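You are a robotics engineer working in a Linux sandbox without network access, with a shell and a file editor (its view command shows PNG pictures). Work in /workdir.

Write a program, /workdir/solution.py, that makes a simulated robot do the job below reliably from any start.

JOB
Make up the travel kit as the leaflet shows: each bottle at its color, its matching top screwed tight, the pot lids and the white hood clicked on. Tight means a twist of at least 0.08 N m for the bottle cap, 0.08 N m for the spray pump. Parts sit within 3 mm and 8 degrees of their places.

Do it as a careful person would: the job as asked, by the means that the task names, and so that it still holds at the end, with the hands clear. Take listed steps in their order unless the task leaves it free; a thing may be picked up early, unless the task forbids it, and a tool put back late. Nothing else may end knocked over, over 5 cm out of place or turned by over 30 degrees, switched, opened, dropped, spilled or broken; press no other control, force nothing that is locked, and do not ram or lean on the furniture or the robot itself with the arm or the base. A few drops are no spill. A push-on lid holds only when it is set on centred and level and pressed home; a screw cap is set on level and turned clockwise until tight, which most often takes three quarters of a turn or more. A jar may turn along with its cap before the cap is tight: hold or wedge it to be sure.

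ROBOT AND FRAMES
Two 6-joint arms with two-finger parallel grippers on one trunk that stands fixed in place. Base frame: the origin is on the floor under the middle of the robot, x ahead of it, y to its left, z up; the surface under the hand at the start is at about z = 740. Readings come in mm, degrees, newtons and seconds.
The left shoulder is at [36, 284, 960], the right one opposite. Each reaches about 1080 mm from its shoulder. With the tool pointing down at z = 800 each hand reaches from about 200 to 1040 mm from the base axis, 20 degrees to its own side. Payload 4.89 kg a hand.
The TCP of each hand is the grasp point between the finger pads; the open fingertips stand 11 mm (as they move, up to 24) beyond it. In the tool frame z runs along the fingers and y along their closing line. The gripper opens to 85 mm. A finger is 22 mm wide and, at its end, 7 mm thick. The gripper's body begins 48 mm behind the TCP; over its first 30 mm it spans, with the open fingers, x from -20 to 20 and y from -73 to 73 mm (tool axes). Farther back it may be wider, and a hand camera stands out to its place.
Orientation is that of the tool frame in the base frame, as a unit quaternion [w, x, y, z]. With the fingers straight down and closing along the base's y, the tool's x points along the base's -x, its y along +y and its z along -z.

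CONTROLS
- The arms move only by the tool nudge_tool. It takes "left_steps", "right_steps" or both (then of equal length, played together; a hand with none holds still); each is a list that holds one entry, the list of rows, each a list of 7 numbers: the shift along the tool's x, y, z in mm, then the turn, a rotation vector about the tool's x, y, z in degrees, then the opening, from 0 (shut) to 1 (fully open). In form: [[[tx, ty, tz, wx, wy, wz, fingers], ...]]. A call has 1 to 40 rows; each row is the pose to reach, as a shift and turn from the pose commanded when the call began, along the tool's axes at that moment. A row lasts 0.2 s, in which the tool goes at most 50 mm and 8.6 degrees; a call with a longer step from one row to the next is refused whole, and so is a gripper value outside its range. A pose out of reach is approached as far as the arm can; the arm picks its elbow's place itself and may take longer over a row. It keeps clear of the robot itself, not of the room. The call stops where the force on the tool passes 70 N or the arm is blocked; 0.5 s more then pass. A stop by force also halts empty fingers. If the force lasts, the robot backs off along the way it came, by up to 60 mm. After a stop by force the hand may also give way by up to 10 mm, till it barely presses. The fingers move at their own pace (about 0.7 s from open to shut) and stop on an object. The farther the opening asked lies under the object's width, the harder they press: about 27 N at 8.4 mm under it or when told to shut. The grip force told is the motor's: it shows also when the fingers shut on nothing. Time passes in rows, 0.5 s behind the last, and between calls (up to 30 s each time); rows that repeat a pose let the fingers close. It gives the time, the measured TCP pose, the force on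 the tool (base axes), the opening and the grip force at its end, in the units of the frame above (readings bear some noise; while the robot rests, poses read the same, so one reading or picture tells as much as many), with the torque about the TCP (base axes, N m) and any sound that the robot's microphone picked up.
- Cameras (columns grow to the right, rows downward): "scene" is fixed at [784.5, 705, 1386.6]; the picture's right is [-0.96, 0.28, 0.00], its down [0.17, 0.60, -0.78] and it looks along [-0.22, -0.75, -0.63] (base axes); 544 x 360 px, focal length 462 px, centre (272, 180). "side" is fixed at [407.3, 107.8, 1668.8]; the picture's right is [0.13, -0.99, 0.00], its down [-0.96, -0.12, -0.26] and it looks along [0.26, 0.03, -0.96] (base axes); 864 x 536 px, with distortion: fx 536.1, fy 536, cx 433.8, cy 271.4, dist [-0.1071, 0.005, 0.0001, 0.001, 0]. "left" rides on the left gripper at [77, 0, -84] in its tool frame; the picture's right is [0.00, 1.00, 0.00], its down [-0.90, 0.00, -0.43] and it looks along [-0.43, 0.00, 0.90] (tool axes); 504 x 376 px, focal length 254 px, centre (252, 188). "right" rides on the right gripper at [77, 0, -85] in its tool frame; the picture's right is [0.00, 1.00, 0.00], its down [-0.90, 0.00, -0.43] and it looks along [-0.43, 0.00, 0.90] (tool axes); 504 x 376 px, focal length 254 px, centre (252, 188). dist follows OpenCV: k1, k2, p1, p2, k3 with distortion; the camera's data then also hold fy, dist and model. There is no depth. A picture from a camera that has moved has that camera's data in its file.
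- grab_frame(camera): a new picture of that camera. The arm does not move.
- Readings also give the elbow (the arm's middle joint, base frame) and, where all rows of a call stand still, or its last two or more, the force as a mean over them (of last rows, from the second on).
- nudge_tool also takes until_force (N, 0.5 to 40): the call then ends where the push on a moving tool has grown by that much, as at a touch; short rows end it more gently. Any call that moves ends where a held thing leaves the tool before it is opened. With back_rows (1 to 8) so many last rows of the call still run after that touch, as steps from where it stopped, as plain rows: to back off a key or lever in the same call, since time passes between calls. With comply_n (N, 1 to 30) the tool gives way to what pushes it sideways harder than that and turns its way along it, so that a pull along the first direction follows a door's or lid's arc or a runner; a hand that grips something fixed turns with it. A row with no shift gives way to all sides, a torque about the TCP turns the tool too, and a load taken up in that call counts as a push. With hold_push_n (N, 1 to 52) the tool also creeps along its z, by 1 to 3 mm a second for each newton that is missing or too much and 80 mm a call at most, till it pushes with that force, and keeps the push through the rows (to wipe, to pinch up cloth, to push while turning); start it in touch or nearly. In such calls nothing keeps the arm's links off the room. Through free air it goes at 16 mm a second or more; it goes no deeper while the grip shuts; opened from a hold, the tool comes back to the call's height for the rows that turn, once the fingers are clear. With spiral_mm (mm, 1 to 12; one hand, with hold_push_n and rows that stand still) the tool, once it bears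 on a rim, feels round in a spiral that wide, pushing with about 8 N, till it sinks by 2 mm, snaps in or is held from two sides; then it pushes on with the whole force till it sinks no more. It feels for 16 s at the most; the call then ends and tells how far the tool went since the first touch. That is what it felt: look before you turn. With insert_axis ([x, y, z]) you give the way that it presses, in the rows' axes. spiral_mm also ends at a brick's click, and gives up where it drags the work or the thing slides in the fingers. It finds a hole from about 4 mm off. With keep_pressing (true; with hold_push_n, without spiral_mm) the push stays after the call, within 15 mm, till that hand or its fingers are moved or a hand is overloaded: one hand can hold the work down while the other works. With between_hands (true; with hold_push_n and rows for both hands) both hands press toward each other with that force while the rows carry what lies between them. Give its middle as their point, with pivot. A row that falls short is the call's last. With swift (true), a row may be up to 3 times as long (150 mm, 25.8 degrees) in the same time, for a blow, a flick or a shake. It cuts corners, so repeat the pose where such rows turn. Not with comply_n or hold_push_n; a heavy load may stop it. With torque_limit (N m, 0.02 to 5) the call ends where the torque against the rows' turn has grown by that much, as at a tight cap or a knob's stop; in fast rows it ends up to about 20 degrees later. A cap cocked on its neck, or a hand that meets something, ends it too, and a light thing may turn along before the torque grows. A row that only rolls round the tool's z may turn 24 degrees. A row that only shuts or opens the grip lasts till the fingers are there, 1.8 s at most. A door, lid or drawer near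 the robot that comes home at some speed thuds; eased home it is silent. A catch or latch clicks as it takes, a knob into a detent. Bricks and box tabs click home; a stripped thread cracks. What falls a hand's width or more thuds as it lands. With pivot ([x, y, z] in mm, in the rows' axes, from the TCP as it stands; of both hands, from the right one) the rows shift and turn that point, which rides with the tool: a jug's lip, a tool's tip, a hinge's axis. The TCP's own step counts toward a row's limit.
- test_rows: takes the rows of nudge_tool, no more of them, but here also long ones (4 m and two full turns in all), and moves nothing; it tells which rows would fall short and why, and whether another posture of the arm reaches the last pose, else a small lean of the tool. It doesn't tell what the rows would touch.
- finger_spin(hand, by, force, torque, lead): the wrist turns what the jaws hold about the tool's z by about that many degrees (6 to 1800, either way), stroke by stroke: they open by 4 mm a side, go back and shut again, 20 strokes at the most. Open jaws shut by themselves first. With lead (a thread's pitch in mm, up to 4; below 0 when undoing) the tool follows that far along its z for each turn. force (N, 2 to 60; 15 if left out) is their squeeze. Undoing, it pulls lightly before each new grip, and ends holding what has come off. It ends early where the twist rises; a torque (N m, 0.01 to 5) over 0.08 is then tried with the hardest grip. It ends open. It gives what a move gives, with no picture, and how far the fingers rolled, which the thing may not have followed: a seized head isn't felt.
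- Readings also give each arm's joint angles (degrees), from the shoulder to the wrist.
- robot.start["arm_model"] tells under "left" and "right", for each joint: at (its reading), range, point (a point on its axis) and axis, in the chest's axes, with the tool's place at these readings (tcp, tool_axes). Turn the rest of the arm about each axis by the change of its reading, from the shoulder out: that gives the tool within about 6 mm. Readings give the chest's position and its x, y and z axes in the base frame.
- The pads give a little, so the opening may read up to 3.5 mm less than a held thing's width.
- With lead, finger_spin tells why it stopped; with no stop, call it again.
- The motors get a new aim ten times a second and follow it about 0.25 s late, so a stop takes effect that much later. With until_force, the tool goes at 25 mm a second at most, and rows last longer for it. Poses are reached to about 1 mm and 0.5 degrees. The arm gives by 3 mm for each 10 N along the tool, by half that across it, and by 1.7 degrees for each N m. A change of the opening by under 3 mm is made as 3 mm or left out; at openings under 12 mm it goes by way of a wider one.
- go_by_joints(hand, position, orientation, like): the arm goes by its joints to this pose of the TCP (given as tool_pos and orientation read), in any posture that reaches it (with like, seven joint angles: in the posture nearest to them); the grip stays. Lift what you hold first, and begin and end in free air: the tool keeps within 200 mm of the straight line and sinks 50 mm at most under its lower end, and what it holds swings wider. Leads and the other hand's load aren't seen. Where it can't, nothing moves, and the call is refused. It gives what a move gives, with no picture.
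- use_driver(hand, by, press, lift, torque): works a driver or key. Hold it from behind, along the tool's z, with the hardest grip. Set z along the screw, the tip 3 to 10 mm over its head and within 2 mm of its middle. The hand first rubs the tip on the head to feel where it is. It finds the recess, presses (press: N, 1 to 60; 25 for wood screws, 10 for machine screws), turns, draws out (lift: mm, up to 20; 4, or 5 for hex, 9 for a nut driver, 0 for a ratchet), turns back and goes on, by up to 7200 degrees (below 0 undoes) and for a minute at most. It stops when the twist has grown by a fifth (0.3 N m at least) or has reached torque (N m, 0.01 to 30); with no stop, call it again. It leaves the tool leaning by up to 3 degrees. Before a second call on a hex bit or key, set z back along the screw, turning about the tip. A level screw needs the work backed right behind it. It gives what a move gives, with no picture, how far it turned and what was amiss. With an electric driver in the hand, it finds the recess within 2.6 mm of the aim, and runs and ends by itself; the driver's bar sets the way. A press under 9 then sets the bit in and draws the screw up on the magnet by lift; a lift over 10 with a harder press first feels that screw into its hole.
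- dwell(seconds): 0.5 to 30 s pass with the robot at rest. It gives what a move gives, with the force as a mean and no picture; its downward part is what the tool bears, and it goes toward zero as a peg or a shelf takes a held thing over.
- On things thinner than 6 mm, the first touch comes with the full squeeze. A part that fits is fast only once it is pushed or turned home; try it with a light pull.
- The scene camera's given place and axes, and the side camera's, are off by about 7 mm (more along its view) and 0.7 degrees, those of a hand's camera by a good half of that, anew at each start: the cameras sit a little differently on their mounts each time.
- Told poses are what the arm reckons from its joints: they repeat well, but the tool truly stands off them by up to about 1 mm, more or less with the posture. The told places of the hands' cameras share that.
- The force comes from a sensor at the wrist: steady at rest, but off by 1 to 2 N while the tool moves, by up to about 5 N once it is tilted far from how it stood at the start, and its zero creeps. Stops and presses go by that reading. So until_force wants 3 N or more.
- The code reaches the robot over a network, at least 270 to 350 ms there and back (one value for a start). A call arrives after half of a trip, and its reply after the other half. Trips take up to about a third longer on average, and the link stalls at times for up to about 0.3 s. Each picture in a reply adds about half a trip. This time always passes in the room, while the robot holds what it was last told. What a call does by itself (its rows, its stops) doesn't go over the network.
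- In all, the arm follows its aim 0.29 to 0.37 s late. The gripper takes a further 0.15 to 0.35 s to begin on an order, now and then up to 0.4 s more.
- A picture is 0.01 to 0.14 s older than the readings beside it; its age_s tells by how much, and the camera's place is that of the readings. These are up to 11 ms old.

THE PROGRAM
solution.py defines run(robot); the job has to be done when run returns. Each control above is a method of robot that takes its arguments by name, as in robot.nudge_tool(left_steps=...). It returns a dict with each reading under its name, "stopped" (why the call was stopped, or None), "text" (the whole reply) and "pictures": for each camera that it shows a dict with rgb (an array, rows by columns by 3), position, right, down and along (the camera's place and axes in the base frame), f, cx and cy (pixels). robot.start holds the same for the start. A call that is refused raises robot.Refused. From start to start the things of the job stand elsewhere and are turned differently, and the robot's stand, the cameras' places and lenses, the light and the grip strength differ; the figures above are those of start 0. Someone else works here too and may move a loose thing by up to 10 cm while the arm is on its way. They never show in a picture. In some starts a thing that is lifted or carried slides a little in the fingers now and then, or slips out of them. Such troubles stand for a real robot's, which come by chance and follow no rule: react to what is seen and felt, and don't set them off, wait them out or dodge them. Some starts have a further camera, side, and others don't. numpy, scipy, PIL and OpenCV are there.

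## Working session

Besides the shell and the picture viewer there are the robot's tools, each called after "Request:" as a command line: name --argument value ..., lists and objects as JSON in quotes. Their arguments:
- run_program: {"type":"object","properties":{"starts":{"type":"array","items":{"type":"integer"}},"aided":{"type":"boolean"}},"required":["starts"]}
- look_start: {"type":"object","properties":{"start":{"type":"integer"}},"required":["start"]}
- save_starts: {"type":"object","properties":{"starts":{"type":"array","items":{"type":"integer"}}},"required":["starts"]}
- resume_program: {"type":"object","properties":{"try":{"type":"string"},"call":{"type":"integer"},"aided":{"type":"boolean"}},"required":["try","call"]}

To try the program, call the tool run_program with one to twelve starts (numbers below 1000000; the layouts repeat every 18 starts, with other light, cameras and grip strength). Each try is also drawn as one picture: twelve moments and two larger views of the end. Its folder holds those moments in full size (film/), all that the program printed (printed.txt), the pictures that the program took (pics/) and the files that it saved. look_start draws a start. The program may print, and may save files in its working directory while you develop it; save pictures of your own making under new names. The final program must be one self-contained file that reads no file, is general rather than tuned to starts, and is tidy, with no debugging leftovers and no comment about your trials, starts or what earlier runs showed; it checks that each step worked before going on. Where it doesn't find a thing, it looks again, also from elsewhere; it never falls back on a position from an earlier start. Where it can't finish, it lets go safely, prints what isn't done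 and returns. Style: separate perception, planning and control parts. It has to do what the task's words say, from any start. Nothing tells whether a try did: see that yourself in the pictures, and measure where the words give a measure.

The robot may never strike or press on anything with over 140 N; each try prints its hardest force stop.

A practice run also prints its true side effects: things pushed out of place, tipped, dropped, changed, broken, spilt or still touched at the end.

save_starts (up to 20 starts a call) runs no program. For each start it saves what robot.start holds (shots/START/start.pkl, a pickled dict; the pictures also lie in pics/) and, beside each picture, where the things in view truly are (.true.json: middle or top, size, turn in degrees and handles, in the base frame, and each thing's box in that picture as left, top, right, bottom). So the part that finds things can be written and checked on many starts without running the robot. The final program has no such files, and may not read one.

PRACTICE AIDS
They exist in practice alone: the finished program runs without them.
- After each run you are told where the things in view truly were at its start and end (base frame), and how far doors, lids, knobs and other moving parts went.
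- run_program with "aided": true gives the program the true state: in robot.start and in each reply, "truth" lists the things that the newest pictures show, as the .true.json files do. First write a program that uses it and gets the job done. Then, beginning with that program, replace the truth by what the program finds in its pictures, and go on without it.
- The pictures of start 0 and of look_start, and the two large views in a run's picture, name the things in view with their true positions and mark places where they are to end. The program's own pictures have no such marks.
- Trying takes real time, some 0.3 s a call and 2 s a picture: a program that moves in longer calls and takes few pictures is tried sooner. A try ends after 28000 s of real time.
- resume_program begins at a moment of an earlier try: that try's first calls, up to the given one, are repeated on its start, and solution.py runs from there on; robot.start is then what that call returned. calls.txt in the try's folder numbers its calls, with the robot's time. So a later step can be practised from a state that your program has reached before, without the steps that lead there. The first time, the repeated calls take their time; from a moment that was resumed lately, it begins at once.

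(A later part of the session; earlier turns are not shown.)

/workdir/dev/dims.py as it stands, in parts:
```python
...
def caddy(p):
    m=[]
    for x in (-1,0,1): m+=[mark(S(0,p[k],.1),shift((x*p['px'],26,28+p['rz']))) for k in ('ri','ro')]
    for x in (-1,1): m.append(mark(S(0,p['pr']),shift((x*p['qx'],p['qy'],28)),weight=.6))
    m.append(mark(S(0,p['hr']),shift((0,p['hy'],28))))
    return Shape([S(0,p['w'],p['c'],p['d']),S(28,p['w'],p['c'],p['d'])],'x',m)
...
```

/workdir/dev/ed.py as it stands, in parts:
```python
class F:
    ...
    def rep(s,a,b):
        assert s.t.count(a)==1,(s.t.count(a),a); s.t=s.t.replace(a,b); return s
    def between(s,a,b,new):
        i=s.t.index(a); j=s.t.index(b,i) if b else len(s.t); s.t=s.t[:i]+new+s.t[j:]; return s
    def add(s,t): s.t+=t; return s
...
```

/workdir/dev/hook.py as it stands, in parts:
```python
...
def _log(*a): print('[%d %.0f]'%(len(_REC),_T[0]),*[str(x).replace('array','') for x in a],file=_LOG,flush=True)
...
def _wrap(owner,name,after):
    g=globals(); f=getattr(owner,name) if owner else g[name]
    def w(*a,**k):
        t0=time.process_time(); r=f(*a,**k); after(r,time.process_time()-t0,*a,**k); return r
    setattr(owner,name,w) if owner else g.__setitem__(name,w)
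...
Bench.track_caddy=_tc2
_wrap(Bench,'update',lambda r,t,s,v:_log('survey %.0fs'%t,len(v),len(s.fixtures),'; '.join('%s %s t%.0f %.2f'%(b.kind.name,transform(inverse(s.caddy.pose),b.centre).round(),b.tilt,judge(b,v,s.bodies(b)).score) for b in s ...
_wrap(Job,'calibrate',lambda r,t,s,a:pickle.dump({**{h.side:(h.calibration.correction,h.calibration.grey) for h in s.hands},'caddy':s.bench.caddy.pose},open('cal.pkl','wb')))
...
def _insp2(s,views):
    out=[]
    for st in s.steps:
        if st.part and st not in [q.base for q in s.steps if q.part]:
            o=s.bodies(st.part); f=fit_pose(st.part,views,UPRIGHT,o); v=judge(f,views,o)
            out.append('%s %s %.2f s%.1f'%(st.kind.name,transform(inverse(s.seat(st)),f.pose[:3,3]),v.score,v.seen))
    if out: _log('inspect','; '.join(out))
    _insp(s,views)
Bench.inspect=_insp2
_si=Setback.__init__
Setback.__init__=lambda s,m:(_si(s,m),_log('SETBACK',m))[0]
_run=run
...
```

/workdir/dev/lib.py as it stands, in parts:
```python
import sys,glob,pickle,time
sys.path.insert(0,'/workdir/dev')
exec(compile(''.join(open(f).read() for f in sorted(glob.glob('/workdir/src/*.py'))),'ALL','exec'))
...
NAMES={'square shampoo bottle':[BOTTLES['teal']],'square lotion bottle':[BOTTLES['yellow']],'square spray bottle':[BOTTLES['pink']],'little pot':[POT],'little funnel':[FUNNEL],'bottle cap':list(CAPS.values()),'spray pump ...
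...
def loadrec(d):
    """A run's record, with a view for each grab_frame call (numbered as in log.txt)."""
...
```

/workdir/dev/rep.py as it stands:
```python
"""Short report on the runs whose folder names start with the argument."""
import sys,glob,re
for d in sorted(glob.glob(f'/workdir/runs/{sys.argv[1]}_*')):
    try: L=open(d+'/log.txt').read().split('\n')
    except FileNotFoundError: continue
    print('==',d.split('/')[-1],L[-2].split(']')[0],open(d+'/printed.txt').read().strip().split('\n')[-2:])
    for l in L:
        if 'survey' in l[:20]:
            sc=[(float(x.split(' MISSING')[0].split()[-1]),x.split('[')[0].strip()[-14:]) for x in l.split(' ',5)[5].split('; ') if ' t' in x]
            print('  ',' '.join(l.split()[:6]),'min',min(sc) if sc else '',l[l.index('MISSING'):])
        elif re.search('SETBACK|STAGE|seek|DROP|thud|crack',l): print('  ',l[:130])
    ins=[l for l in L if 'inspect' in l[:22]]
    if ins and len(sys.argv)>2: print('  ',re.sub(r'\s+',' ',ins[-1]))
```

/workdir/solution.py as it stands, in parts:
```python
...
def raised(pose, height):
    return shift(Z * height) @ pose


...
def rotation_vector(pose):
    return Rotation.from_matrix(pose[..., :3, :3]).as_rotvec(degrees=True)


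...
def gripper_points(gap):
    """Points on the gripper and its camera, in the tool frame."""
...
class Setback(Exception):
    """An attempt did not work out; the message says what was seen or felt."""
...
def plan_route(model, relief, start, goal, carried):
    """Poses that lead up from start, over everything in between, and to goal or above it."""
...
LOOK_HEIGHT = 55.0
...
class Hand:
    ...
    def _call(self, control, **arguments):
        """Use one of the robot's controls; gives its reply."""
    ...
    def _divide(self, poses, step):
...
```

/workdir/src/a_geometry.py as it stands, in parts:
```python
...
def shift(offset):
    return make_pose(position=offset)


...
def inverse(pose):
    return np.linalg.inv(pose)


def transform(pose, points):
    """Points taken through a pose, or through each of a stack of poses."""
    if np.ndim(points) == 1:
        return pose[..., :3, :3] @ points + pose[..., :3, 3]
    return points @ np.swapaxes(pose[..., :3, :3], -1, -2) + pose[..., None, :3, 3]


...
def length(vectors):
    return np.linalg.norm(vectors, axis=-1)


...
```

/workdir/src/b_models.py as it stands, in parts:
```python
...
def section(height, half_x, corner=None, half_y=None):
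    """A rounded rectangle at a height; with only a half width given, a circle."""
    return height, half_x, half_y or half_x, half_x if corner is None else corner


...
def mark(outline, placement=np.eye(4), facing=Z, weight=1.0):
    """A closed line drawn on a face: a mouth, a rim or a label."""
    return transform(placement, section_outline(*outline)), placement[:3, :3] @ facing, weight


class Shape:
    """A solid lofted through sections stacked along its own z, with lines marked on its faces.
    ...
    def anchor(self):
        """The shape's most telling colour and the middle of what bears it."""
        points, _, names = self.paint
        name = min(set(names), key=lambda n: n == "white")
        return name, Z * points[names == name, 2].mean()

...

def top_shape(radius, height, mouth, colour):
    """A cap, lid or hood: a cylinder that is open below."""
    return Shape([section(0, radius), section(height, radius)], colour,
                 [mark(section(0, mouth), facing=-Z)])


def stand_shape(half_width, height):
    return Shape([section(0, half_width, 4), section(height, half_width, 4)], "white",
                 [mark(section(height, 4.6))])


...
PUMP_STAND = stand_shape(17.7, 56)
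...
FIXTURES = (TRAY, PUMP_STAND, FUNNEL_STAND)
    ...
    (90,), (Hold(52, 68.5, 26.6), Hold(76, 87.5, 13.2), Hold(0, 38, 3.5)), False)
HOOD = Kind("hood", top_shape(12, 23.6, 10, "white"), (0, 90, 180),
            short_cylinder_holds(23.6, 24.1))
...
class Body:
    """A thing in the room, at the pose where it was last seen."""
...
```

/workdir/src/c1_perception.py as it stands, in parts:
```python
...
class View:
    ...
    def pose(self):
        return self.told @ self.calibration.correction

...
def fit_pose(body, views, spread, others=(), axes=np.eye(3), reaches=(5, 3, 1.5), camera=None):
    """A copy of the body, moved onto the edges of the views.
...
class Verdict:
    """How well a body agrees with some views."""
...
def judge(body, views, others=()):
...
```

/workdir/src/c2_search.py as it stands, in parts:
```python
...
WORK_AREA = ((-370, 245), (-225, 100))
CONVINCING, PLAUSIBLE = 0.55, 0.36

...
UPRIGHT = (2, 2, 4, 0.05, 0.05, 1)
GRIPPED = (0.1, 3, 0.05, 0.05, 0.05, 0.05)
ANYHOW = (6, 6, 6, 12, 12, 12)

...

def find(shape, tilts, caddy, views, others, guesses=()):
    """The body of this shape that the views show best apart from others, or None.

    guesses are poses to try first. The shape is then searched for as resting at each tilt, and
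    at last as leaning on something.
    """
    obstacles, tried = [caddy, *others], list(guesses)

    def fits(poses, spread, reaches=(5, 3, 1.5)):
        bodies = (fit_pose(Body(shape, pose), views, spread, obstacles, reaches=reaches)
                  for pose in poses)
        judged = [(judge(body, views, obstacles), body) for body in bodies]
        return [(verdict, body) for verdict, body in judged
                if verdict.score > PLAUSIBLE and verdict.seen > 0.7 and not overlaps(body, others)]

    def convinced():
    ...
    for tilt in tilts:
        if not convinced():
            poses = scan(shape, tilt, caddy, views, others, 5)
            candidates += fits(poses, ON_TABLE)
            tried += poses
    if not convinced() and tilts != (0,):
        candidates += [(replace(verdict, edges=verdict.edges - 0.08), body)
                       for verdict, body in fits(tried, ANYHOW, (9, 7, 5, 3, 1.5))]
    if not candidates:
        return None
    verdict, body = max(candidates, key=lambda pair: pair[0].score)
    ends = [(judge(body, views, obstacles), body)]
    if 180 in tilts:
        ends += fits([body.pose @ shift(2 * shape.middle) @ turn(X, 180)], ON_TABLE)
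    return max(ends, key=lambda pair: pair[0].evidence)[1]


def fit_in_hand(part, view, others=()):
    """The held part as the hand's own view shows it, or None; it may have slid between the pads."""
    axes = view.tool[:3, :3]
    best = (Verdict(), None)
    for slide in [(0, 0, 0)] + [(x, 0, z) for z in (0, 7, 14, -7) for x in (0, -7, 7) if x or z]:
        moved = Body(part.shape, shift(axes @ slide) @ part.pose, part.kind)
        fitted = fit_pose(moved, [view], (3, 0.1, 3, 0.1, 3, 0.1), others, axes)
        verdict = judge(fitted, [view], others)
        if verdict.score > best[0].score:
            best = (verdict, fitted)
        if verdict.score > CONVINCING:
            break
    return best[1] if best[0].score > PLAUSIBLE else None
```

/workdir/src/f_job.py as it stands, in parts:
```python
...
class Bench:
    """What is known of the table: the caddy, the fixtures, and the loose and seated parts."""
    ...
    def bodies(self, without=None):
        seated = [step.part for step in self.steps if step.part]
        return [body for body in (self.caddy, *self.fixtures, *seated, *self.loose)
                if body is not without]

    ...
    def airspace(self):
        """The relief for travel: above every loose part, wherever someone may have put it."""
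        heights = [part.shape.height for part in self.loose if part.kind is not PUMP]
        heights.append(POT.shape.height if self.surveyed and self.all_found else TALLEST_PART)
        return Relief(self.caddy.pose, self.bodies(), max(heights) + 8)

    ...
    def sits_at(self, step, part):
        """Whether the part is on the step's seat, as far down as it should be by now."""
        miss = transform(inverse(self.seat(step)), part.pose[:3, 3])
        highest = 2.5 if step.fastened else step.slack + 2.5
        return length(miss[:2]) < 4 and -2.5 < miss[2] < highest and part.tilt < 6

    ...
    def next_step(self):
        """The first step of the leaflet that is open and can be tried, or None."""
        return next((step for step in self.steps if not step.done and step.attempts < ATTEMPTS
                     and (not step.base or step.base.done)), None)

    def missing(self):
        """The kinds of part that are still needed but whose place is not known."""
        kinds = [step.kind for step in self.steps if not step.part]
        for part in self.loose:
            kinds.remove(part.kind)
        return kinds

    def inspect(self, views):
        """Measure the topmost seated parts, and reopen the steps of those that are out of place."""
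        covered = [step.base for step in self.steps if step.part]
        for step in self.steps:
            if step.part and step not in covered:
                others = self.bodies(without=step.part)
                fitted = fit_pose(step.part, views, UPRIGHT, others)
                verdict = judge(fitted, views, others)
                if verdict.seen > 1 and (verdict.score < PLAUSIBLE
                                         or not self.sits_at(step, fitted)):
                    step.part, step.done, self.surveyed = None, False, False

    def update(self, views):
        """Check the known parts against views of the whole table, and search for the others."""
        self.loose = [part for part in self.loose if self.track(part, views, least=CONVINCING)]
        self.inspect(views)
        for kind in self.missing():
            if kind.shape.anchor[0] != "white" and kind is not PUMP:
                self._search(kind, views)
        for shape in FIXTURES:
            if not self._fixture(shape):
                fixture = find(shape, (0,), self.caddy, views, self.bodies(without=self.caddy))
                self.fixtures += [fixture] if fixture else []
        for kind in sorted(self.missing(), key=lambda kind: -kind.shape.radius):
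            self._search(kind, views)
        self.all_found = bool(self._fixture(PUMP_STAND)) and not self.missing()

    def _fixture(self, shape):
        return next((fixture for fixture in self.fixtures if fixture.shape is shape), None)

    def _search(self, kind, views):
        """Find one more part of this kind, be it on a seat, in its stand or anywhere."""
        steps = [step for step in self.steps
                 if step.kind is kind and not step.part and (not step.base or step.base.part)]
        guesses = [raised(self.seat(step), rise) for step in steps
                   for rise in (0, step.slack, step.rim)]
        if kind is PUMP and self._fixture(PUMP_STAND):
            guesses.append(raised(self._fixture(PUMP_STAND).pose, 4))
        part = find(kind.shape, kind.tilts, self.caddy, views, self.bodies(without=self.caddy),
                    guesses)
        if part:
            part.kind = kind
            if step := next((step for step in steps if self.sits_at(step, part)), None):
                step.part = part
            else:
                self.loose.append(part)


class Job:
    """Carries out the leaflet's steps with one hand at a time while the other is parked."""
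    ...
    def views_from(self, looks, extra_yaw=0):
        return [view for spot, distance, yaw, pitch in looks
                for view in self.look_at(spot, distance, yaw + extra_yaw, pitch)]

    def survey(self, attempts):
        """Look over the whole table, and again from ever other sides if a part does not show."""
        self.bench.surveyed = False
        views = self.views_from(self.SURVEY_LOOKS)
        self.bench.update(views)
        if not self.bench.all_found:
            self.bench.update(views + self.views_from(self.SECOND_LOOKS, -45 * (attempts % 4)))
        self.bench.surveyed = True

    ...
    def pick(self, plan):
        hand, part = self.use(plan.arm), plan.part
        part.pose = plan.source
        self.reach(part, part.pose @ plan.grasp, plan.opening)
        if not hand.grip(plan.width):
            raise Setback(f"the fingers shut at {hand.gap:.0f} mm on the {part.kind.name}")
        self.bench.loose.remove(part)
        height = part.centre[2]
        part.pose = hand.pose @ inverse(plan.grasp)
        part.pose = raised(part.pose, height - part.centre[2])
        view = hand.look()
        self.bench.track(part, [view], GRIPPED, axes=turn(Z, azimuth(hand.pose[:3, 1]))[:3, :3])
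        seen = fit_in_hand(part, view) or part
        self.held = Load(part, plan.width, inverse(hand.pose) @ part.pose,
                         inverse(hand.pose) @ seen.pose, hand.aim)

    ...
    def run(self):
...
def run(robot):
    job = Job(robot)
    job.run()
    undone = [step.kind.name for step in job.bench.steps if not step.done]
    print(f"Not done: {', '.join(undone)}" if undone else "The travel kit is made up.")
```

```bash
cd /workdir; export OMP_NUM_THREADS=1; cat > /tmp/e.py <<'E'
import sys; sys.path.insert(0,'/workdir/dev')
from ed import F
with F('b_models.py') as f:
    f.between('def top_shape(','def stand_shape','''def top_shape(radius, height, mouth, colour, bevel=0.0):
    """A cap, lid or hood: a cylinder that is open below."""
    sections = [section(0, radius), section(height - bevel, radius)]
    sections += [section(height, radius - bevel)] if bevel else []
    return Shape(sections, colour, [mark(section(0, mouth), facing=-Z)])


''')
    f.rep('top_shape(12, 23.6, 10, "white")','top_shape(12, 23.6, 10, "white", 1.2)')
with F('c2_search.py') as f:
    f.rep('''ANYHOW = (6''','''STILL_IN_HAND = (2, 0.1, 0.5, 0.1, 1, 0.1)
ANYHOW = (6''')
    f.rep('def find(shape, tilts, caddy, views, others, guesses=()):','def find(shape, tilts, caddy, views, others, least, guesses=()):')
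    f.rep('''apart from others, or None.
''','''apart from others, if it scores least.
''')
    f.rep('''    if not candidates:
        return None
    verdict, body = max(candidates, key=lambda pair: pair[0].score)
''','''    verdict, body = max(candidates, key=lambda pair: pair[0].score, default=(Verdict(), None))
    if verdict.score < least:
        return None
''')
    f.between('def fit_in_hand(','','''def fit_in_hand(part, view):
    """The held part as the hand's own view shows it, or None; it may have slid outward."""
    axes = view.tool[:3, :3]
    best = (Verdict(), None)
    for outward, across in itertools.product((0, 6, 12), (0, -5, 5)):
        moved = Body(part.shape, shift(axes @ (across, 0, outward)) @ part.pose, part.kind)
        for freedom in (2, 0.1):
            fitted = fit_pose(moved, [view], (1, 0.1, freedom, 0.1, 2, 0.1), axes=axes)
            if (fitted.centre - part.centre) @ axes[:, 2] > 0:
                break
        verdict = judge(fitted, [view])
        if verdict.score > best[0].score:
            best = (verdict, fitted)
        if verdict.score > CONVINCING:
            break
    return best[1] if best[0].score > PLAUSIBLE else None
''')
with F('f_job.py') as f:
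    f.between('        for kind in self.missing():\n            if kind.shape.anchor','    def _fixture(','''        for shape in FIXTURES:
            if not self._fixture(shape):
                fixture = find(shape, (0,), self.caddy, views, self.bodies(without=self.caddy),
                               CONVINCING)
                self.fixtures += [fixture] if fixture else []
        self.search(views, CONVINCING)
        self.all_found = bool(self._fixture(PUMP_STAND)) and not self.missing()

    def search(self, views, least):
        """Search for the missing parts: the coloured and the large ones first."""
        for kind in sorted(self.missing(), key=lambda kind: (kind.shape.anchor[0] == "white",
                                                             -kind.shape.radius)):
            self._search_for(kind, views, least)

''')
    f.rep('def _search(self, kind, views):','def _search_for(self, kind, views, least):')
    f.rep('''                    guesses)
        if part:''','''                    least, guesses)
        if part:''')
    f.rep('''            self.bench.update(views + self.views_from(self.SECOND_LOOKS, -45 * (attempts % 4)))
''','''            views += self.views_from(self.SECOND_LOOKS, -45 * (attempts % 4))
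            self.bench.update(views)
            self.bench.search(views, PLAUSIBLE)
''')
    f.rep('seen = fit_in_hand(part, view) or part','seen = fit_pose(part, [view], STILL_IN_HAND, axes=hand.pose[:3, :3])')
t=open('/workdir/dev/hook.py').read()
t=t.replace("_wrap(Bench,'update',lambda r,t,s,v:_log('survey %.0fs'%t,","_wrap(Bench,'search',lambda r,t,s,v,least:_log('survey %.0fs'%t,")
open('/workdir/dev/hook.py','w').write(t)
E
python3 /tmp/e.py; cat > dev/surveys.py <<'E'
"""The first survey of recorded runs against the truth."""
exec(open('/workdir/dev/lib.py').read())
import re
from multiprocessing import Pool
def one(d):
    d=d.split('/')[-1]; L=[l for l in open(f'/workdir/runs/{d}/log.txt') if 'survey' in l[:20]]
    if not L: return d
    n=int(L[0][1:].split()[0]); st,rec,V,caddy=loadrec(d); vs=[v for i,v in V.items() if i<=n][-6:]
    b=Bench(); b.caddy=caddy; t0=time.time(); b.update(vs); T=[t for v in vs for t in v.truth or [] if t['name'] in NAMES]
    bad=[]
    for p in b.loose:
        c=[t for t in T if p.kind in NAMES[t['name']]]
        if not c: continue
        t=min(c,key=lambda t:length(p.centre-t['centre']))
        if length(p.centre-t['centre'])>3.5 or abs(p.tilt-t['tilt'])>8: bad.append((p.kind.name,(p.centre-t['centre']).round(1),round(p.tilt),t['tilt']))
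    sc=sorted((round(float(judge(p,vs,b.bodies(p)).score),2),p.kind.name) for p in b.loose)
    return '%s %.0fs fix %s missing %s low %s bad %s'%(d,time.time()-t0,[(*transform(inverse(caddy.pose),f.centre)[:2].round().astype(int).tolist(),round(float(judge(f,vs,b.bodies(f)).score),2)) for f in b.fixtures],[k.name for k in b.missing()],sc[0],bad)
if __name__=='__main__':
    with Pool(4) as p:
        for r in p.imap(one,sorted(sum((glob.glob(f'/workdir/runs/{a}_*') for a in sys.argv[1:]),[]))): print(r,flush=True)
E
nproc; python3 dev/surveys.py 015 017; sed -n '/PLAN funnel/,$p' runs/017_start44/log.txt | tr -s ' '| cut -c1-330 | tail -22
```

```text
1
015_start10
015_start12 40s fix [(-303, 20, 0.66), (198, 51, 0.76)] missing ['teal bottle'] low (0.6, 'pink bottle') bad []
015_start4 33s fix [(-303, 20, 0.76), (198, 51, 0.7), (-205, -35, 0.73)] missing [] low (0.58, 'teal bottle') bad []
015_start5 32s fix [(-303, 19, 0.79), (198, 50, 0.67), (-205, -35, 0.84)] missing ['spray pump'] low (0.64, 'pink bottle') bad []
017_start10 32s fix [(-303, 20, 0.8), (198, 51, 0.77), (-205, -35, 0.83)] missing [] low (0.62, 'yellow bottle') bad []
017_start36 34s fix [(-303, 20, 0.77), (198, 50, 0.72), (-205, -35, 0.82)] missing [] low (0.64, 'hood') bad []
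017_start37 37s fix [(-303, 20, 0.79), (198, 51, 0.79), (-205, -34, 0.75)] missing [] low (0.64, 'teal bottle') bad []
017_start38 32s fix [(-303, 20, 0.81), (198, 50, 0.8), (-205, -35, 0.79)] missing [] low (0.6, 'teal bottle') bad []
017_start42 31s fix [(-303, 20, 0.76), (198, 50, 0.73), (-205, -34, 0.87)] missing [] low (0.63, 'pink bottle') bad []
017_start43 28s fix [(-303, 20, 0.73), (198, 50, 0.7), (-205, -34, 0.73)] missing [] low (0.58, 'pink bottle') bad []
017_start44 34s fix [(-303, 19, 0.72), (198, 51, 0.79), (-205, -34, 0.64)] missing [] low (0.58, 'pink bottle') bad []
017_start45 38s fix [(-302, 20, 0.76), (198, 50, 0.72), (-205, -34, 0.8)] missing ['pink bottle'] low (0.59, 'teal bottle') bad []
017_start47 27s fix [(-303, 20, 0.75), (198, 51, 0.71), (-205, -34, 0.78)] missing [] low (0.65, 'teal bottle') bad []
017_start49 27s fix [(-303, 20, 0.8), (198, 51, 0.79), (-205, -35, 0.87)] missing [] low (0.66, 'pink bottle') bad []
017_start50 22s fix [(-304, 20, 0.79), (198, 51, 0.8)] missing [] low (0.66, 'teal bottle') bad []
017_start51 23s fix [(-303, 20, 0.79), (198, 51, 0.83), (-205, -35, 0.74)] missing [] low (0.62, 'teal bottle') bad []
[322 914] track funnel False e0.02 c0.00 s0.8 d [0. 0. 0.] err [39.1 83.8 9.1] tilt 68
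[322 914] SETBACK the funnel is not where it was
[341 960] track funnel False e0.10 c0.00 s1.6 d [0. 0. 0.] err [39.1 83.8 9.1] tilt 68
[341 960] inspect teal cap [ 0.2 -2.2 1.1] 0.57 s3.8; yellow cap [ 0.6 -1.8 1.4] 0.58 s3.6; hood [ 0.4 -1.8 0.8] 0.83 s3.4; pot lid [ 0.5 -1.1 1.4] 0.82 s6.0; pot lid [-0. -1.2 2.1] 0.79 s3.3
[341 960] survey 2s 6 3 funnel [ -40. -133. 12.] t69 0.59 MISSING []
[341 960] PLAN funnel 0.1s direct cost 4.9 arm 1 w 35 open 50 lean/yaw [(34, -97), (35, 87)] tip [-4. 0. 33.5]
[344 970] track funnel True e0.84 c0.99 s1.0 d [-0.3 0.2 0. ] err [-1.2 0.7 -1.2] tilt 68
[346 975] feel 5 False above goal [-0.4 -0.6 -0.9] F [ 0.3 -0.7 -0.8]
[347 975] track funnel True e0.76 c0.98 s1.0 d [0.3 0.3 0. ] err [-0.9 1. -1.2] tilt 68
[348 977] grip True 34.7 26.5
[349 977] track funnel True e0.77 c0.97 s0.7 d [-0.1 0.5 0. ] err [-0.7 1.6 -1.2] tilt 68
[349 977] inhand e0.80 c0.97 s0.7 (([ 0.5, 0.2, -0.8]), ([-0. , -0.6, 0. ]), 'err [-0.7 1.6 -1.2] tilt 68', 'err [-0.9 1.6 -0.2] tilt 68')
[352 985] inhand e0.80 c0.96 s0.7 (([-0.4, -0.2, -0.4]), ([ 0. , 0.9, -0. ]), 'err [-0.2 -0.1 0.7] tilt 1', 'err [-0.4 -0.2 1.2] tilt 1')
[352 985] carried err [-0.4 -1. 0.3] tilt 1
[352 985] caddy e0.57 c0.89 s0.5 d [-0.8 -1.7 0. ] yaw -135.05
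[355 993] feel 4 True above goal [-0.3 -0.1 7.3] F [ 1. -0.8 0.3]
[358 997] track funnel True e0.62 c0.95 s0.8 d [-0.9 -1.3 0. ] err [-1.1 -1.7 -0.9] tilt 0
[364 1010] inspect teal cap [-1. -2.9 2.3] 0.60 s2.9; yellow cap [-1. -2.8 2.4] 0.62 s3.0; hood [-1.5 -2.4 1.6] 0.78 s2.9; pot lid [-0.7 -1.5 2.1] 0.76 s3.0; pot lid [-1.7 -1.5 2.2] 0.79 s3.0; funnel [-0.4 -1.5 2.6] 0.73 s2.4
[376 1032] inspect teal cap [-1.5 -2.7 1.3] 0.59 s3.8; yellow cap [-1.1 -2.3 1.4] 0.58 s3.3; hood [-1.5 -2.2 0.5] 0.82 s3.5; pot lid [-1. -1.8 1.4] 0.82 s5.4; pot lid [-1.8 -1.6 1.7] 0.76 s3.5
[376 1032] survey 1s 6 3 MISSING []
[377 1032] track funnel True e0.77 c0.97 s0.8 d [-1.3 0.3 0. ] err [-1.9 1. -0.9] tilt 0
[383 1045] inspect teal cap [-0.9 -2.8 2.1] 0.60 s2.9; yellow cap [-0.8 -2.7 2.3] 0.63 s3.0; hood [-1.3 -2.3 1.4] 0.75 s2.9; pot lid [-0.7 -1.6 2.1] 0.76 s3.0; pot lid [-1.6 -1.4 2. ] 0.78 s3.0; funnel [-0.3 -1.4 2.4] 0.73 s2.3
```

```bash
cd /workdir; cat > /tmp/e.py <<'E'
import sys; sys.path.insert(0,'/workdir/dev')
from ed import F
with F('c2_search.py') as f:
    f.rep('CONVINCING, PLAUSIBLE = 0.55, 0.36','CONVINCING, PLAUSIBLE = 0.52, 0.36')
with F('f_job.py') as f:
    f.between('    def inspect(','    def update(','''    def measure(self, part, views):
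        """A copy of a seated part where the views show it relative to the caddy, and a verdict."""
        caddy = fit_pose(self.caddy, views, UPRIGHT, self.bodies(without=self.caddy))
        bias, others = caddy.pose @ inverse(self.caddy.pose), self.bodies(without=part)
        fitted = fit_pose(Body(part.shape, bias @ part.pose), views, UPRIGHT, others)
        return Body(part.shape, inverse(bias) @ fitted.pose), judge(fitted, views, others)

    def inspect(self, views):
        """Measure the topmost seated parts, and reopen the steps of those that are out of place."""
        covered = [step.base for step in self.steps if step.part]
        for step in self.steps:
            if step.part and step not in covered:
                part, verdict = self.measure(step.part, views)
                if verdict.seen > 1 and (verdict.score < PLAUSIBLE or not self.sits_at(step, part)):
                    step.part, step.done, self.surveyed = None, False, False

''')
t=open('/workdir/dev/hook.py').read()
t=t.replace("o=s.bodies(st.part); f=fit_pose(st.part,views,UPRIGHT,o); v=judge(f,views,o)","f,v=s.measure(st.part,views)")
open('/workdir/dev/hook.py','w').write(t)
E
python3 /tmp/e.py; cat > dev/drop.py <<'E'

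# ---- development only: drop each part once on its way
_DROPPED=set(); _RNG=[None]
_carry=Job.carry
def _carry2(s,target):
    h,load=s.hand,s.held; step=s.bench.next_step()
    if _RNG[0] is None: _RNG[0]=np.random.default_rng(int(abs(h.pose[0,3]*1000)))
    if step in _DROPPED: return _carry(s,target)
    _DROPPED.add(step)
    route=plan_route(h.model,s.bench.airspace(),h.aim,raised(target@inverse(load.in_hand),LOOK_HEIGHT+15),np.vstack([gripper_points(round(h.gap)),load.points]))
    poses=h._divide([*route,route[-1]],32); k=int(_RNG[0].integers(0,min(len(poses)-1,16))); poses=(poses+[poses[-1]]*4)[:k+4]
    rows=[[*(inverse(h.aim)@p)[:3,3].tolist(),*rotation_vector(inverse(h.aim)@p).tolist(),0. if i<k else (load.width+10)/85] for i,p in enumerate(poses)]
    h._call(s.robot.nudge_tool,**{h.side+'_steps':[rows]}); h.aim=poses[-1].copy()
    _log('DROP',load.part.kind.name,'row',k,'at',transform(inverse(s.bench.caddy.pose),transform(poses[k+1]@load.in_hand,load.part.shape.middle)).round())
    raise Setback('dropped on purpose')
Job.carry=_carry2
E
python3 - <<'E'
t=open('/workdir/dev/hook.py').read()
t=t.replace("_si=Setback.__init__\n","""def _vs_truth(r,t,s,views,least):
    T={(q['name'],tuple(q['centre'])):q for k,kw,o in _REC[-30:] if k=='grab_frame' and any(o['pictures'][kw['camera']]['position'][0]==v.told[0,3] for v in views) for q in o.get('truth',[])}
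    out=[]
    for (n,c),q in T.items():
        if n.split()[-1] in('bottle','cap','pump','hood','pot','lid','funnel') and n!='filter cap':
            m=[b for b in s.bodies() if b.kind and b.kind.name.split()[-1]==n.split()[-1]]
            b=min(m,key=lambda b:length(b.centre-c),default=None)
            if b is None or length(b.centre-c)>4.5 or abs(b.tilt-q['tilt'])>10: out.append('%s true %s t%d; got %s'%(n,transform(inverse(s.caddy.pose),np.array(c)).round(),q['tilt'],b and ((b.centre-c).round(),round(b.tilt))))
            elif q['tilt']>8: out.append('(%s t%d ok)'%(n,q['tilt']))
    if out: _log('TRUTH',' | '.join(out))
_wrap(Bench,'search',_vs_truth)
_si=Setback.__init__
""")
open('/workdir/dev/hook.py','w').write(t)
t=open('/workdir/dev/rep.py').read()
t=t.replace("SETBACK|STAGE|seek|DROP|thud|crack","SETBACK (?!dropped)|STAGE|DROP|crack|TRUTH.*true").replace("l[:130]","re.sub(r' +',' ',l.split(' cost')[0])[:170]")
t=t.replace("            print('  ',' '.join(l.split()[:6])","            if not l.endswith('[]') or (sc and min(sc)[0]<.55): print('  ',' '.join(l.split()[:6])")
open('/workdir/dev/rep.py','w').write(t)
E
python3 dev/build.py dev/hook.py dev/drop.py; python3 -c "import ast;ast.parse(open('solution.py').read())"
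```

```text
(no output)
```

Request:
run_program --starts '[50,52,53,57]' --aided true

```text
start 50: the program ran to its end; ended at 1722 s after 705 calls; force stops 0; side effects: none; picture: runs/018_start50/film.png
truly, at the start (base frame, mm): square shampoo bottle middle [745.0, 96.0, 779.0], turned -133.0 degrees; square lotion bottle middle [647.0, 78.0, 779.0], turned -147.0 degrees; square spray bottle middle [718.0, 21.0, 779.0], turned -151.0 degrees; little pot middle [622.0, 169.0, 753.0], turned -96.0 degrees; little pot middle [583.0, 105.0, 753.0], turned -98.0 degrees; little funnel middle [698.0, 128.0, 762.0], turned -135.0 degrees; bottle cap middle [386.0, -25.0, 748.0], turned -32.0 degrees; bottle cap middle [372.0, -76.0, 748.0], turned -138.0 degrees; spray pump middle [510.0, 145.0, 753.0], turned 146.0 degrees; pump hood middle [464.0, -152.0, 752.0], turned -111.0 degrees; pot lid middle [456.0, 37.0, 746.0], turned 56.0 degrees; pot lid middle [405.0, -129.0, 746.0], turned -19.0 degrees; travel kit leaflet middle [717.0, -181.0, 873.0], turned -135.0 degrees; filter cap middle [877.0, 272.0, 884.0], turned -70.0 degrees; lint basket middle [877.0, 272.0, 883.0], turned -135.0 degrees; blow-dryer body middle [925.0, 289.0, 813.0], turned -70.0 degrees
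truly, at the end (base frame, mm): square shampoo bottle middle [635.0, -21.0, 785.0], turned -135.0 degrees; square lotion bottle middle [597.0, -60.0, 785.0], turned -134.0 degrees; square spray bottle middle [559.0, -98.0, 785.0], turned -135.0 degrees; little pot middle [519.0, -58.0, 771.0], turned 171.0 degrees; little pot middle [595.0, 18.0, 771.0], turned 36.0 degrees; little funnel middle [557.0, -20.0, 775.0], turned -110.0 degrees; bottle cap middle [635.0, -21.0, 821.0], turned -60.0 degrees; bottle cap middle [597.0, -60.0, 821.0], turned -75.0 degrees; spray pump middle [559.0, -98.0, 804.0], turned -137.0 degrees; pump hood middle [559.0, -98.0, 842.0], turned -94.0 degrees; pot lid middle [519.0, -58.0, 785.0], turned -104.0 degrees; pot lid middle [595.0, 18.0, 784.0], turned 150.0 degrees
teal bottle: dropped on purpose
yellow bottle: dropped on purpose
pink bottle: dropped on purpose
teal cap: dropped on purpose
yellow cap: dropped on purpose
spray pump: dropped on purpose
hood: dropped on purpose
pot: dropped on purpose
pot: dropped on purpose
pot lid: dropped on purpose
pot lid: the pot lid has shifted
pot lid: dropped on purpose
funnel: dropped on purpose
The travel kit is made up.
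cpu 144

start 52: the program ran to its end; ended at 3792 s after 1265 calls; force stops 0; side effects: none; picture: runs/018_start52/film.png
truly, at the start (base frame, mm): square shampoo bottle middle [775.0, 66.0, 779.0], turned -137.0 degrees; square lotion bottle middle [622.0, 96.0, 779.0], turned 26.0 degrees; square spray bottle middle [694.0, 14.0, 779.0], turned -127.0 degrees; little pot middle [686.0, 217.0, 753.0], turned 77.0 degrees; little pot middle [580.0, 144.0, 753.0], turned 12.0 degrees; little funnel middle [534.0, 47.0, 762.0], turned 165.0 degrees; bottle cap middle [394.0, -117.0, 748.0], turned -39.0 degrees; bottle cap middle [496.0, 107.0, 748.0], turned 74.0 degrees; spray pump middle [460.0, -159.0, 753.0], turned -68.0 degrees; pump hood middle [525.0, -183.0, 752.0], turned 106.0 degrees; pot lid middle [370.0, 15.0, 746.0], turned 52.0 degrees; pot lid middle [409.0, -39.0, 746.0], turned 93.0 degrees; filter cap middle [877.0, 272.0, 884.0], turned -70.0 degrees; travel kit leaflet middle [717.0, -181.0, 873.0], turned -135.0 degrees; blow-dryer body middle [925.0, 289.0, 813.0], turned -70.0 degrees; kit caddy middle [578.0, -42.0, 754.0], turned -135.0 degrees
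truly, at the end (base frame, mm): square shampoo bottle middle [635.0, -22.0, 785.0], turned -136.0 degrees; square lotion bottle middle [596.0, -60.0, 785.0], turned 137.0 degrees; square spray bottle middle [558.0, -99.0, 785.0], turned -135.0 degrees; little pot middle [518.0, -58.0, 771.0], turned 41.0 degrees; little pot middle [595.0, 18.0, 771.0], turned 105.0 degrees; little funnel middle [511.0, 16.0, 752.0], turned 139.0 degrees; bottle cap middle [635.0, -22.0, 821.0], turned -5.0 degrees; bottle cap middle [596.0, -60.0, 821.0], turned 141.0 degrees; spray pump middle [459.0, -166.0, 784.0], turned -131.0 degrees; pump hood middle [525.0, -183.0, 752.0], turned 106.0 degrees; pot lid middle [518.0, -58.0, 785.0], turned 12.0 degrees; pot lid middle [595.0, 18.0, 784.0], turned 109.0 degrees
teal bottle: dropped on purpose
yellow bottle: dropped on purpose
yellow bottle: the yellow bottle has shifted
pink bottle: dropped on purpose
teal cap: dropped on purpose
yellow cap: dropped on purpose
spray pump: the arm fell short of its goal
spray pump: the arm fell short of its goal
spray pump: the arm fell short of its goal
spray pump: the arm fell short of its goal
spray pump: the arm fell short of its goal
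spray pump: dropped on purpose
spray pump: no spray pump is in sight
spray pump: no spray pump is in sight
spray pump: no spray pump is in sight
spray pump: no spray pump is in sight
pot: dropped on purpose
pot: dropped on purpose
pot lid: dropped on purpose
pot lid: dropped on purpose
pot: no pot is in sight
pot: no pot is in sight
pot: no pot is in sight
pot: no pot is in sight
pot: no pot is in sight
pot: no pot is in sight
pot: no pot is in sight
pot: no pot is in sight
funnel: the funnel cannot be taken as it lies
funnel: the funnel cannot be taken as it lies
funnel: the funnel cannot be taken as it lies
funnel: the funnel cannot be taken as it lies
funnel: the funnel cannot be taken as it lies
funnel: the funnel cannot be taken as it lies
funnel: the funnel cannot be taken as it lies
funnel: the funnel cannot be taken as it lies
funnel: the funnel cannot be taken as it lies
funnel: the funnel cannot be taken as it lies
Not done: spray pump, hood, pot, pot lid, funnel
cpu 1684

start 53: the program ran to its end; ended at 3807 s after 1308 calls; force stops 0; side effects: none; picture: runs/018_start53/film.png
truly, at the start (base frame, mm): square shampoo bottle middle [802.0, 38.0, 779.0], turned -119.0 degrees; square lotion bottle middle [680.0, 83.0, 779.0], turned 54.0 degrees; square spray bottle middle [737.0, 23.0, 779.0], turned -145.0 degrees; little pot middle [654.0, 150.0, 753.0], turned 144.0 degrees; little pot middle [544.0, 110.0, 753.0], turned -138.0 degrees; little funnel middle [568.0, 34.0, 762.0], turned 144.0 degrees; bottle cap middle [452.0, -220.0, 748.0], turned 50.0 degrees; bottle cap middle [520.0, -152.0, 748.0], turned 112.0 degrees; spray pump middle [411.0, -100.0, 753.0], turned -52.0 degrees; pump hood middle [546.0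, -191.0, 752.0], turned -130.0 degrees; pot lid middle [463.0, -20.0, 746.0], turned 2.0 degrees; pot lid middle [364.0, -36.0, 746.0], turned -5.0 degrees; travel kit leaflet middle [752.0, -216.0, 873.0], turned -135.0 degrees; kit caddy middle [613.0, -77.0, 754.0], turned -135.0 degrees; filter cap middle [912.0, 236.0, 884.0], turned -70.0 degrees; scrap tray middle [841.0, 123.0, 753.0], turned -135.0 degrees
truly, at the end (base frame, mm): square shampoo bottle middle [669.0, -57.0, 785.0], turned 45.0 degrees; square lotion bottle middle [631.0, -95.0, 785.0], turned -47.0 degrees; square spray bottle middle [593.0, -133.0, 785.0], turned 135.0 degrees; little pot middle [630.0, -18.0, 771.0], turned 30.0 degrees; little pot middle [464.0, -103.0, 759.0], turned 96.0 degrees; little funnel middle [600.0, 20.0, 752.0], turned 118.0 degrees; bottle cap middle [558.0, -176.0, 748.0], turned 11.0 degrees; bottle cap middle [631.0, -95.0, 821.0], turned -21.0 degrees; spray pump middle [593.0, -133.0, 804.0], turned 61.0 degrees; pump hood middle [593.0, -133.0, 842.0], turned 121.0 degrees; pot lid middle [630.0, -18.0, 784.0], turned 73.0 degrees; pot lid middle [364.0, -36.0, 746.0], turned -5.0 degrees
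teal bottle: dropped on purpose
yellow bottle: dropped on purpose
pink bottle: dropped on purpose
teal cap: dropped on purpose
teal cap: the teal cap is not where it was
teal cap: the teal cap is not where it was
teal cap: the teal cap is not where it was
teal cap: the teal cap is not where it was
teal cap: the teal cap is not where it was
teal cap: the teal cap is not where it was
teal cap: the teal cap is not where it was
teal cap: the teal cap is not where it was
teal cap: the teal cap is not where it was
yellow cap: dropped on purpose
spray pump: dropped on purpose
hood: dropped on purpose
pot: dropped on purpose
pot: dropped on purpose
pot: the pot is not where it was
pot: the pot is not where it was
pot: the pot is not where it was
pot: the pot is not where it was
pot: the pot is not where it was
pot: the pot is not where it was
pot: the pot is not where it was
pot: the pot is not where it was
pot: the pot is not where it was
pot lid: dropped on purpose
funnel: dropped on purpose
funnel: the funnel cannot be taken as it lies
funnel: the funnel cannot be taken as it lies
funnel: the funnel cannot be taken as it lies
funnel: the funnel cannot be taken as it lies
funnel: the funnel cannot be taken as it lies
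funnel: the funnel cannot be taken as it lies
funnel: the funnel cannot be taken as it lies
funnel: the funnel cannot be taken as it lies
funnel: the funnel cannot be taken as it lies
Not done: teal cap, pot, pot lid, funnel
cpu 1638

start 57: the program ran to its end; ended at 2299 s after 974 calls; force stops 0; side effects: none; picture: runs/018_start57/film.png
truly, at the start (base frame, mm): square shampoo bottle middle [831.0, 3.0, 779.0], turned -140.0 degrees; square lotion bottle middle [670.0, 67.0, 779.0], turned -152.0 degrees; square spray bottle middle [751.0, -31.0, 779.0], turned -143.0 degrees; little pot middle [598.0, 2.0, 753.0], turned -132.0 degrees; little pot middle [565.0, 59.0, 753.0], turned 168.0 degrees; little funnel middle [786.0, 162.0, 762.0], turned 66.0 degrees; bottle cap middle [506.0, -5.0, 748.0], turned 90.0 degrees; bottle cap middle [590.0, -228.0, 748.0], turned -33.0 degrees; spray pump middle [544.0, -288.0, 788.0], turned -135.0 degrees; pump hood middle [526.0, -216.0, 752.0], turned -142.0 degrees; pot lid middle [532.0, -61.0, 746.0], turned 45.0 degrees; pot lid middle [474.0, -145.0, 746.0], turned 111.0 degrees; travel kit leaflet middle [788.0, -252.0, 873.0], turned -135.0 degrees; kit caddy middle [648.0, -112.0, 754.0], turned -135.0 degrees
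truly, at the end (base frame, mm): square shampoo bottle middle [754.0, -125.0, 757.0], turned 135.0 degrees; square lotion bottle middle [665.0, -130.0, 785.0], turned -135.0 degrees; square spray bottle middle [627.0, -168.0, 785.0], turned -45.0 degrees; little pot middle [664.0, -52.0, 771.0], turned 89.0 degrees; little pot middle [648.0, 13.0, 753.0], turned -36.0 degrees; little funnel middle [625.0, -90.0, 775.0], turned -100.0 degrees; bottle cap middle [506.0, -5.0, 748.0], turned 90.0 degrees; bottle cap middle [665.0, -130.0, 821.0], turned 78.0 degrees; spray pump middle [627.0, -168.0, 804.0], turned 130.0 degrees; pump hood middle [627.0, -168.0, 842.0], turned 62.0 degrees; pot lid middle [551.0, -1.0, 746.0], turned 24.0 degrees; pot lid middle [474.0, -145.0, 746.0], turned 111.0 degrees
teal bottle: dropped on purpose
teal bottle: the teal bottle cannot be taken as it lies
teal bottle: the teal bottle cannot be taken as it lies
teal bottle: the teal bottle cannot be taken as it lies
teal bottle: the teal bottle cannot be taken as it lies
teal bottle: the teal bottle cannot be taken as it lies
teal bottle: the teal bottle cannot be taken as it lies
teal bottle: the teal bottle cannot be taken as it lies
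teal bottle: the teal bottle cannot be taken as it lies
teal bottle: the teal bottle cannot be taken as it lies
yellow bottle: dropped on purpose
pink bottle: dropped on purpose
yellow cap: dropped on purpose
spray pump: dropped on purpose
hood: dropped on purpose
pot: dropped on purpose
pot: the pot is not where it was
pot: dropped on purpose
pot: the pot has shifted
pot: the pot has shifted
pot: the pot has shifted
pot: the pot has shifted
pot: the pot has shifted
pot: the pot has shifted
pot: the pot has shifted
pot: the pot has shifted
pot: the pot has shifted
pot lid: dropped on purpose
pot lid: the pot lid has shifted
pot lid: the pot lid has shifted
pot lid: the pot lid has shifted
pot lid: the pot lid is not where it was
pot lid: the pot lid has shifted
pot lid: the pot lid is not where it was
pot lid: the pot lid is not where it was
pot lid: the pot lid is not where it was
pot lid: the pot lid has shifted
funnel: dropped on purpose
Not done: teal bottle, teal cap, pot, pot lid, pot lid
cpu 305
```

```bash
cd /workdir; python3 - <<'E'
import subprocess,re
t=subprocess.run('python3 dev/rep.py 018',shell=True,capture_output=True,text=True).stdout
seen={}
for l in t.split('\n'):
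    if l.startswith('=='): seen={}
    k=re.sub(r'[-\d\.\[\] ]+','',l)[:40]; seen[k]=seen.get(k,0)+1
    if seen[k]<=2 or 'DROP' in l: print(l[:190].replace('array',''))
E
```

```text
== 018_start50 [703 1713 ['The travel kit is made up.', 'cpu 144']
   [50 124] DROP teal bottle row 6 at [-123. 24. 127.]
   [65 150] PLAN teal bottle 0.3s STAGE 90
   [80 184] PLAN teal bottle 0.2s STAGE 0
   [120 264] DROP yellow bottle row 1 at [-131. -40. 125.]
   [160 346] DROP pink bottle row 0 at [-141. 59. 91.]
   [201 433] DROP teal cap row 7 at [ 34. -60. 82.]
   [216 459] PLAN teal cap 0.4s STAGE 90
   [231 492] PLAN teal cap 0.2s STAGE 0
   [283 672] DROP yellow cap row 6 at [116. -75. 60.]
   [331 826] DROP spray pump row 2 at [ -75. -169. 67.]
   [346 853] PLAN spray pump 0.7s STAGE 90
   [397 1039] DROP hood row 0 at [158. 1. 64.]
   [444 1136] DROP pot row 11 at [-78. -61. 65.]
   [486 1242] DROP pot row 3 at [-153. -108. 65.]
   [524 1323] DROP pot lid row 14 at [-34. -56. 89.]
   [539 1349] PLAN pot lid 0.4s STAGE 90
   [544 1365] SETBACK the pot lid has shifted
   [557 1388] PLAN pot lid 0.3s STAGE 90
   [621 1530] DROP pot lid row 2 at [ 137. -151. 58.]
   [666 1619] DROP funnel row 4 at [-177. -35. 57.]
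== 018_start52 [1262 3753 ['Not done: spray pump, hood, pot, pot lid, funnel', 'cpu 1684']
   [50 124] DROP teal bottle row 3 at [-192. 59. 125.]
   [89 198] DROP yellow bottle row 8 at [-18. 13. 133.]
   [104 225] PLAN yellow bottle 0.1s STAGE 0
   [109 239] SETBACK the yellow bottle has shifted
   [122 263] PLAN yellow bottle 0.2s STAGE 0
   [162 344] DROP pink bottle row 9 at [ 54. 26. 133.]
   [177 370] PLAN pink bottle 0.2s STAGE 0
   [215 450] DROP teal cap row 11 at [ 58. -22. 95.]
   [264 600] DROP yellow cap row 11 at [-26. -81. 73.]
   [279 626] PLAN yellow cap 0.1s STAGE 0
   [324 793] SETBACK the arm fell short of its goal
   [339 826] SETBACK the arm fell short of its goal
   [405 968] DROP spray pump row 4 at [143. 2. 66.]
   [420 996] survey 3s 6 3 min (0.72, 'pot') MISSING ['spray pump']
   [420 996] TRUTH (little funnel t69 ok) | spray pump true [173. 7. 45.] t180; got None
   [434 1037] survey 4s 12 3 min (0.72, 'hood') MISSING ['spray pump']
   [434 1037] TRUTH (little funnel t69 ok) | spray pump true [173. 7. 45.] t180; got None
   [434 1037] survey 4s 12 3 min (0.72, 'hood') MISSING ['spray pump']
   [434 1037] SETBACK no spray pump is in sight
   [447 1071] survey 3s 6 3 min (0.71, 'pot') MISSING ['spray pump']
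   [463 1121] SETBACK no spray pump is in sight
   [558 1366] DROP pot row 9 at [-106. -96. 116.]
   [573 1392] TRUTH (little pot t90 ok) | (little funnel t69 ok) | spray pump true [173. 7. 45.] t180; got None
   [589 1445] TRUTH (little pot t90 ok) | (little funnel t69 ok) | spray pump true [173. 7. 45.] t180; got None
   [589 1445] PLAN pot 0.2s STAGE 0
   [629 1542] DROP pot row 15 at [ 54. -30. 116.]
   [683 1662] DROP pot lid row 3 at [ 117. -121. 109.]
   [744 1803] DROP pot lid row 12 at [ 54. -30. 115.]
   [759 1829] survey 20s 6 3 min (0.76, '3 hood') MISSING ['spray pump', 'pot']
   [759 1829] TRUTH little pot true [ 54. -30. 32.] t0; got (([77., 76., -1.]), 0) | (little funnel t69 ok) | spray pump true [172. 5. 45.] t180; got None
   [775 1885] survey 30s 12 3 min (0.73, '3 hood') MISSING ['spray pump', 'pot']
   [775 1885] TRUTH little pot true [ 54. -30. 32.] t0; got (([77., 76., -1.]), 0) | (little funnel t69 ok) | spray pump true [172. 5. 45.] t180; got None
   [775 1885] SETBACK no pot is in sight
   [804 2002] SETBACK no pot is in sight
   [1005 2770] SETBACK the funnel cannot be taken as it lies
   [1034 2877] SETBACK the funnel cannot be taken as it lies
== 018_start53 [1305 3768 ['Not done: teal cap, pot, pot lid, funnel', 'cpu 1638']
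   [50 121] DROP teal bottle row 8 at [-118. 37. 127.]
   [65 146] TRUTH square shampoo bottle true [-214. 53. 40.] t0; got (([-65., -14., -1.]), 0) | (spray pump t90 ok) | (square shampoo bottle t90 ok)
   [65 146] PLAN teal bottle 0.4s STAGE 90
   [80 180] PLAN teal bottle 0.1s STAGE 0
   [119 254] DROP yellow bottle row 10 at [-69. -12. 133.]
   [159 327] DROP pink bottle row 1 at [-157. 17. 91.]
   [174 354] PLAN pink bottle 0.5s STAGE 90
   [190 391] PLAN pink bottle 0.2s STAGE 0
   [230 471] DROP teal cap row 10 at [107. 3. 95.]
   [245 497] PLAN teal cap 0.4s STAGE 90
   [250 511] SETBACK the teal cap is not where it was
   [263 535] PLAN teal cap 0.4s STAGE 90
   [268 548] SETBACK the teal cap is not where it was
   [409 841] DROP yellow cap row 6 at [90. -3. 99.]
   [424 867] TRUTH (bottle cap t180 ok) | bottle cap true [120. -12. 9.] t0; got (([-9., -9., -0.]), 180) | (spray pump t90 ok) | (bottle cap t180 ok)
   [424 867] PLAN yellow cap 0.4s STAGE 90
   [439 897] PLAN yellow cap 0.1s STAGE 0
   [491 1073] DROP spray pump row 10 at [103. -57. 80.]
   [541 1236] DROP hood row 1 at [132. 39. 64.]
   [586 1328] DROP pot row 12 at [-63. -77. 74.]
   [601 1354] PLAN pot 0.2s STAGE 0
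   [642 1450] DROP pot row 5 at [ 85. -57. 72.]
   [657 1476] survey 15s 6 3 min (0.68, 'teal cap') MISSING ['pot']
   [657 1476] TRUTH little pot true [124. -86. 20.] t90; got (([167., 87., 12.]), 0) | (little funnel t68 ok) | (bottle cap t180 ok)
   [673 1527] survey 26s 12 3 min (0.64, 'teal cap') MISSING ['pot']
   [673 1527] TRUTH little pot true [124. -86. 20.] t90; got (([167., 87., 12.]), 0) | (little funnel t68 ok) | (bottle cap t180 ok)
   [673 1527] survey 25s 12 3 min (0.48, 'pot') MISSING []
   [673 1527] PLAN pot 0.2s STAGE 0
   [678 1568] SETBACK the pot is not where it was
   [705 1645] survey 26s 12 3 min (0.48, 'pot') MISSING []
   [710 1687] SETBACK the pot is not where it was
   [984 2661] DROP pot lid row 10 at [ 21. -104. 109.]
   [1046 2832] DROP funnel row 14 at [-22. -61. 124.]
   [1061 2859] survey 16s 6 3 min (0.66, 'funnel') MISSING ['pot']
   [1077 2912] SETBACK the funnel cannot be taken as it lies
   [1090 2965] survey 17s 6 3 min (0.68, 'funnel') MISSING ['pot']
   [1104 3021] SETBACK the funnel cannot be taken as it lies
== 018_start57 [972 2290 ['Not done: teal bottle, teal cap, pot, pot lid, pot lid', 'cpu 305']
   [53 134] DROP teal bottle row 8 at [-76. 30. 127.]
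   [68 160] SETBACK the teal bottle cannot be taken as it lies
   [81 186] survey 0s 6 3 min (0.54, 'pink bottle') MISSING []
   [81 186] SETBACK the teal bottle cannot be taken as it lies
   [94 210] survey 0s 6 3 min (0.54, ' yellow bottle') MISSING []
   [107 233] survey 0s 6 3 min (0.54, ' yellow bottle') MISSING []
   [146 304] survey 0s 6 3 min (0.54, 'pink bottle') MISSING []
   [194 394] DROP yellow bottle row 4 at [-105. -75. 125.]
   [235 470] DROP pink bottle row 0 at [-130. 17. 97.]
   [277 558] DROP yellow cap row 10 at [ 34. 30. 115.]
   [292 584] PLAN yellow cap 0.3s STAGE 90
   [308 624] PLAN yellow cap 0.2s STAGE 0
   [362 792] DROP spray pump row 7 at [151. 42. 130.]
   [377 819] PLAN spray pump 0.7s STAGE 90
   [430 1009] DROP hood row 13 at [ 99. 8. 106.]
   [477 1105] DROP pot row 3 at [ -45. -113. 99.]
   [493 1135] PLAN pot 0.1s STAGE 0
   [498 1164] SETBACK the pot is not where it was
   [511 1189] PLAN pot 0.1s STAGE 0
   [554 1281] DROP pot row 7 at [ -9. -112. 99.]
   [577 1346] SETBACK the pot has shifted
   [595 1398] SETBACK the pot has shifted
   [742 1809] DROP pot lid row 5 at [ 8. -80. 92.]
   [757 1835] PLAN pot lid 0.3s STAGE 90
   [762 1848] SETBACK the pot lid has shifted
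   [775 1872] PLAN pot lid 0.4s STAGE 90
   [780 1885] SETBACK the pot lid has shifted
   [816 1960] SETBACK the pot lid is not where it was
   [852 2034] SETBACK the pot lid is not where it was
   [930 2199] DROP funnel row 9 at [-121. -58. 108.]
```

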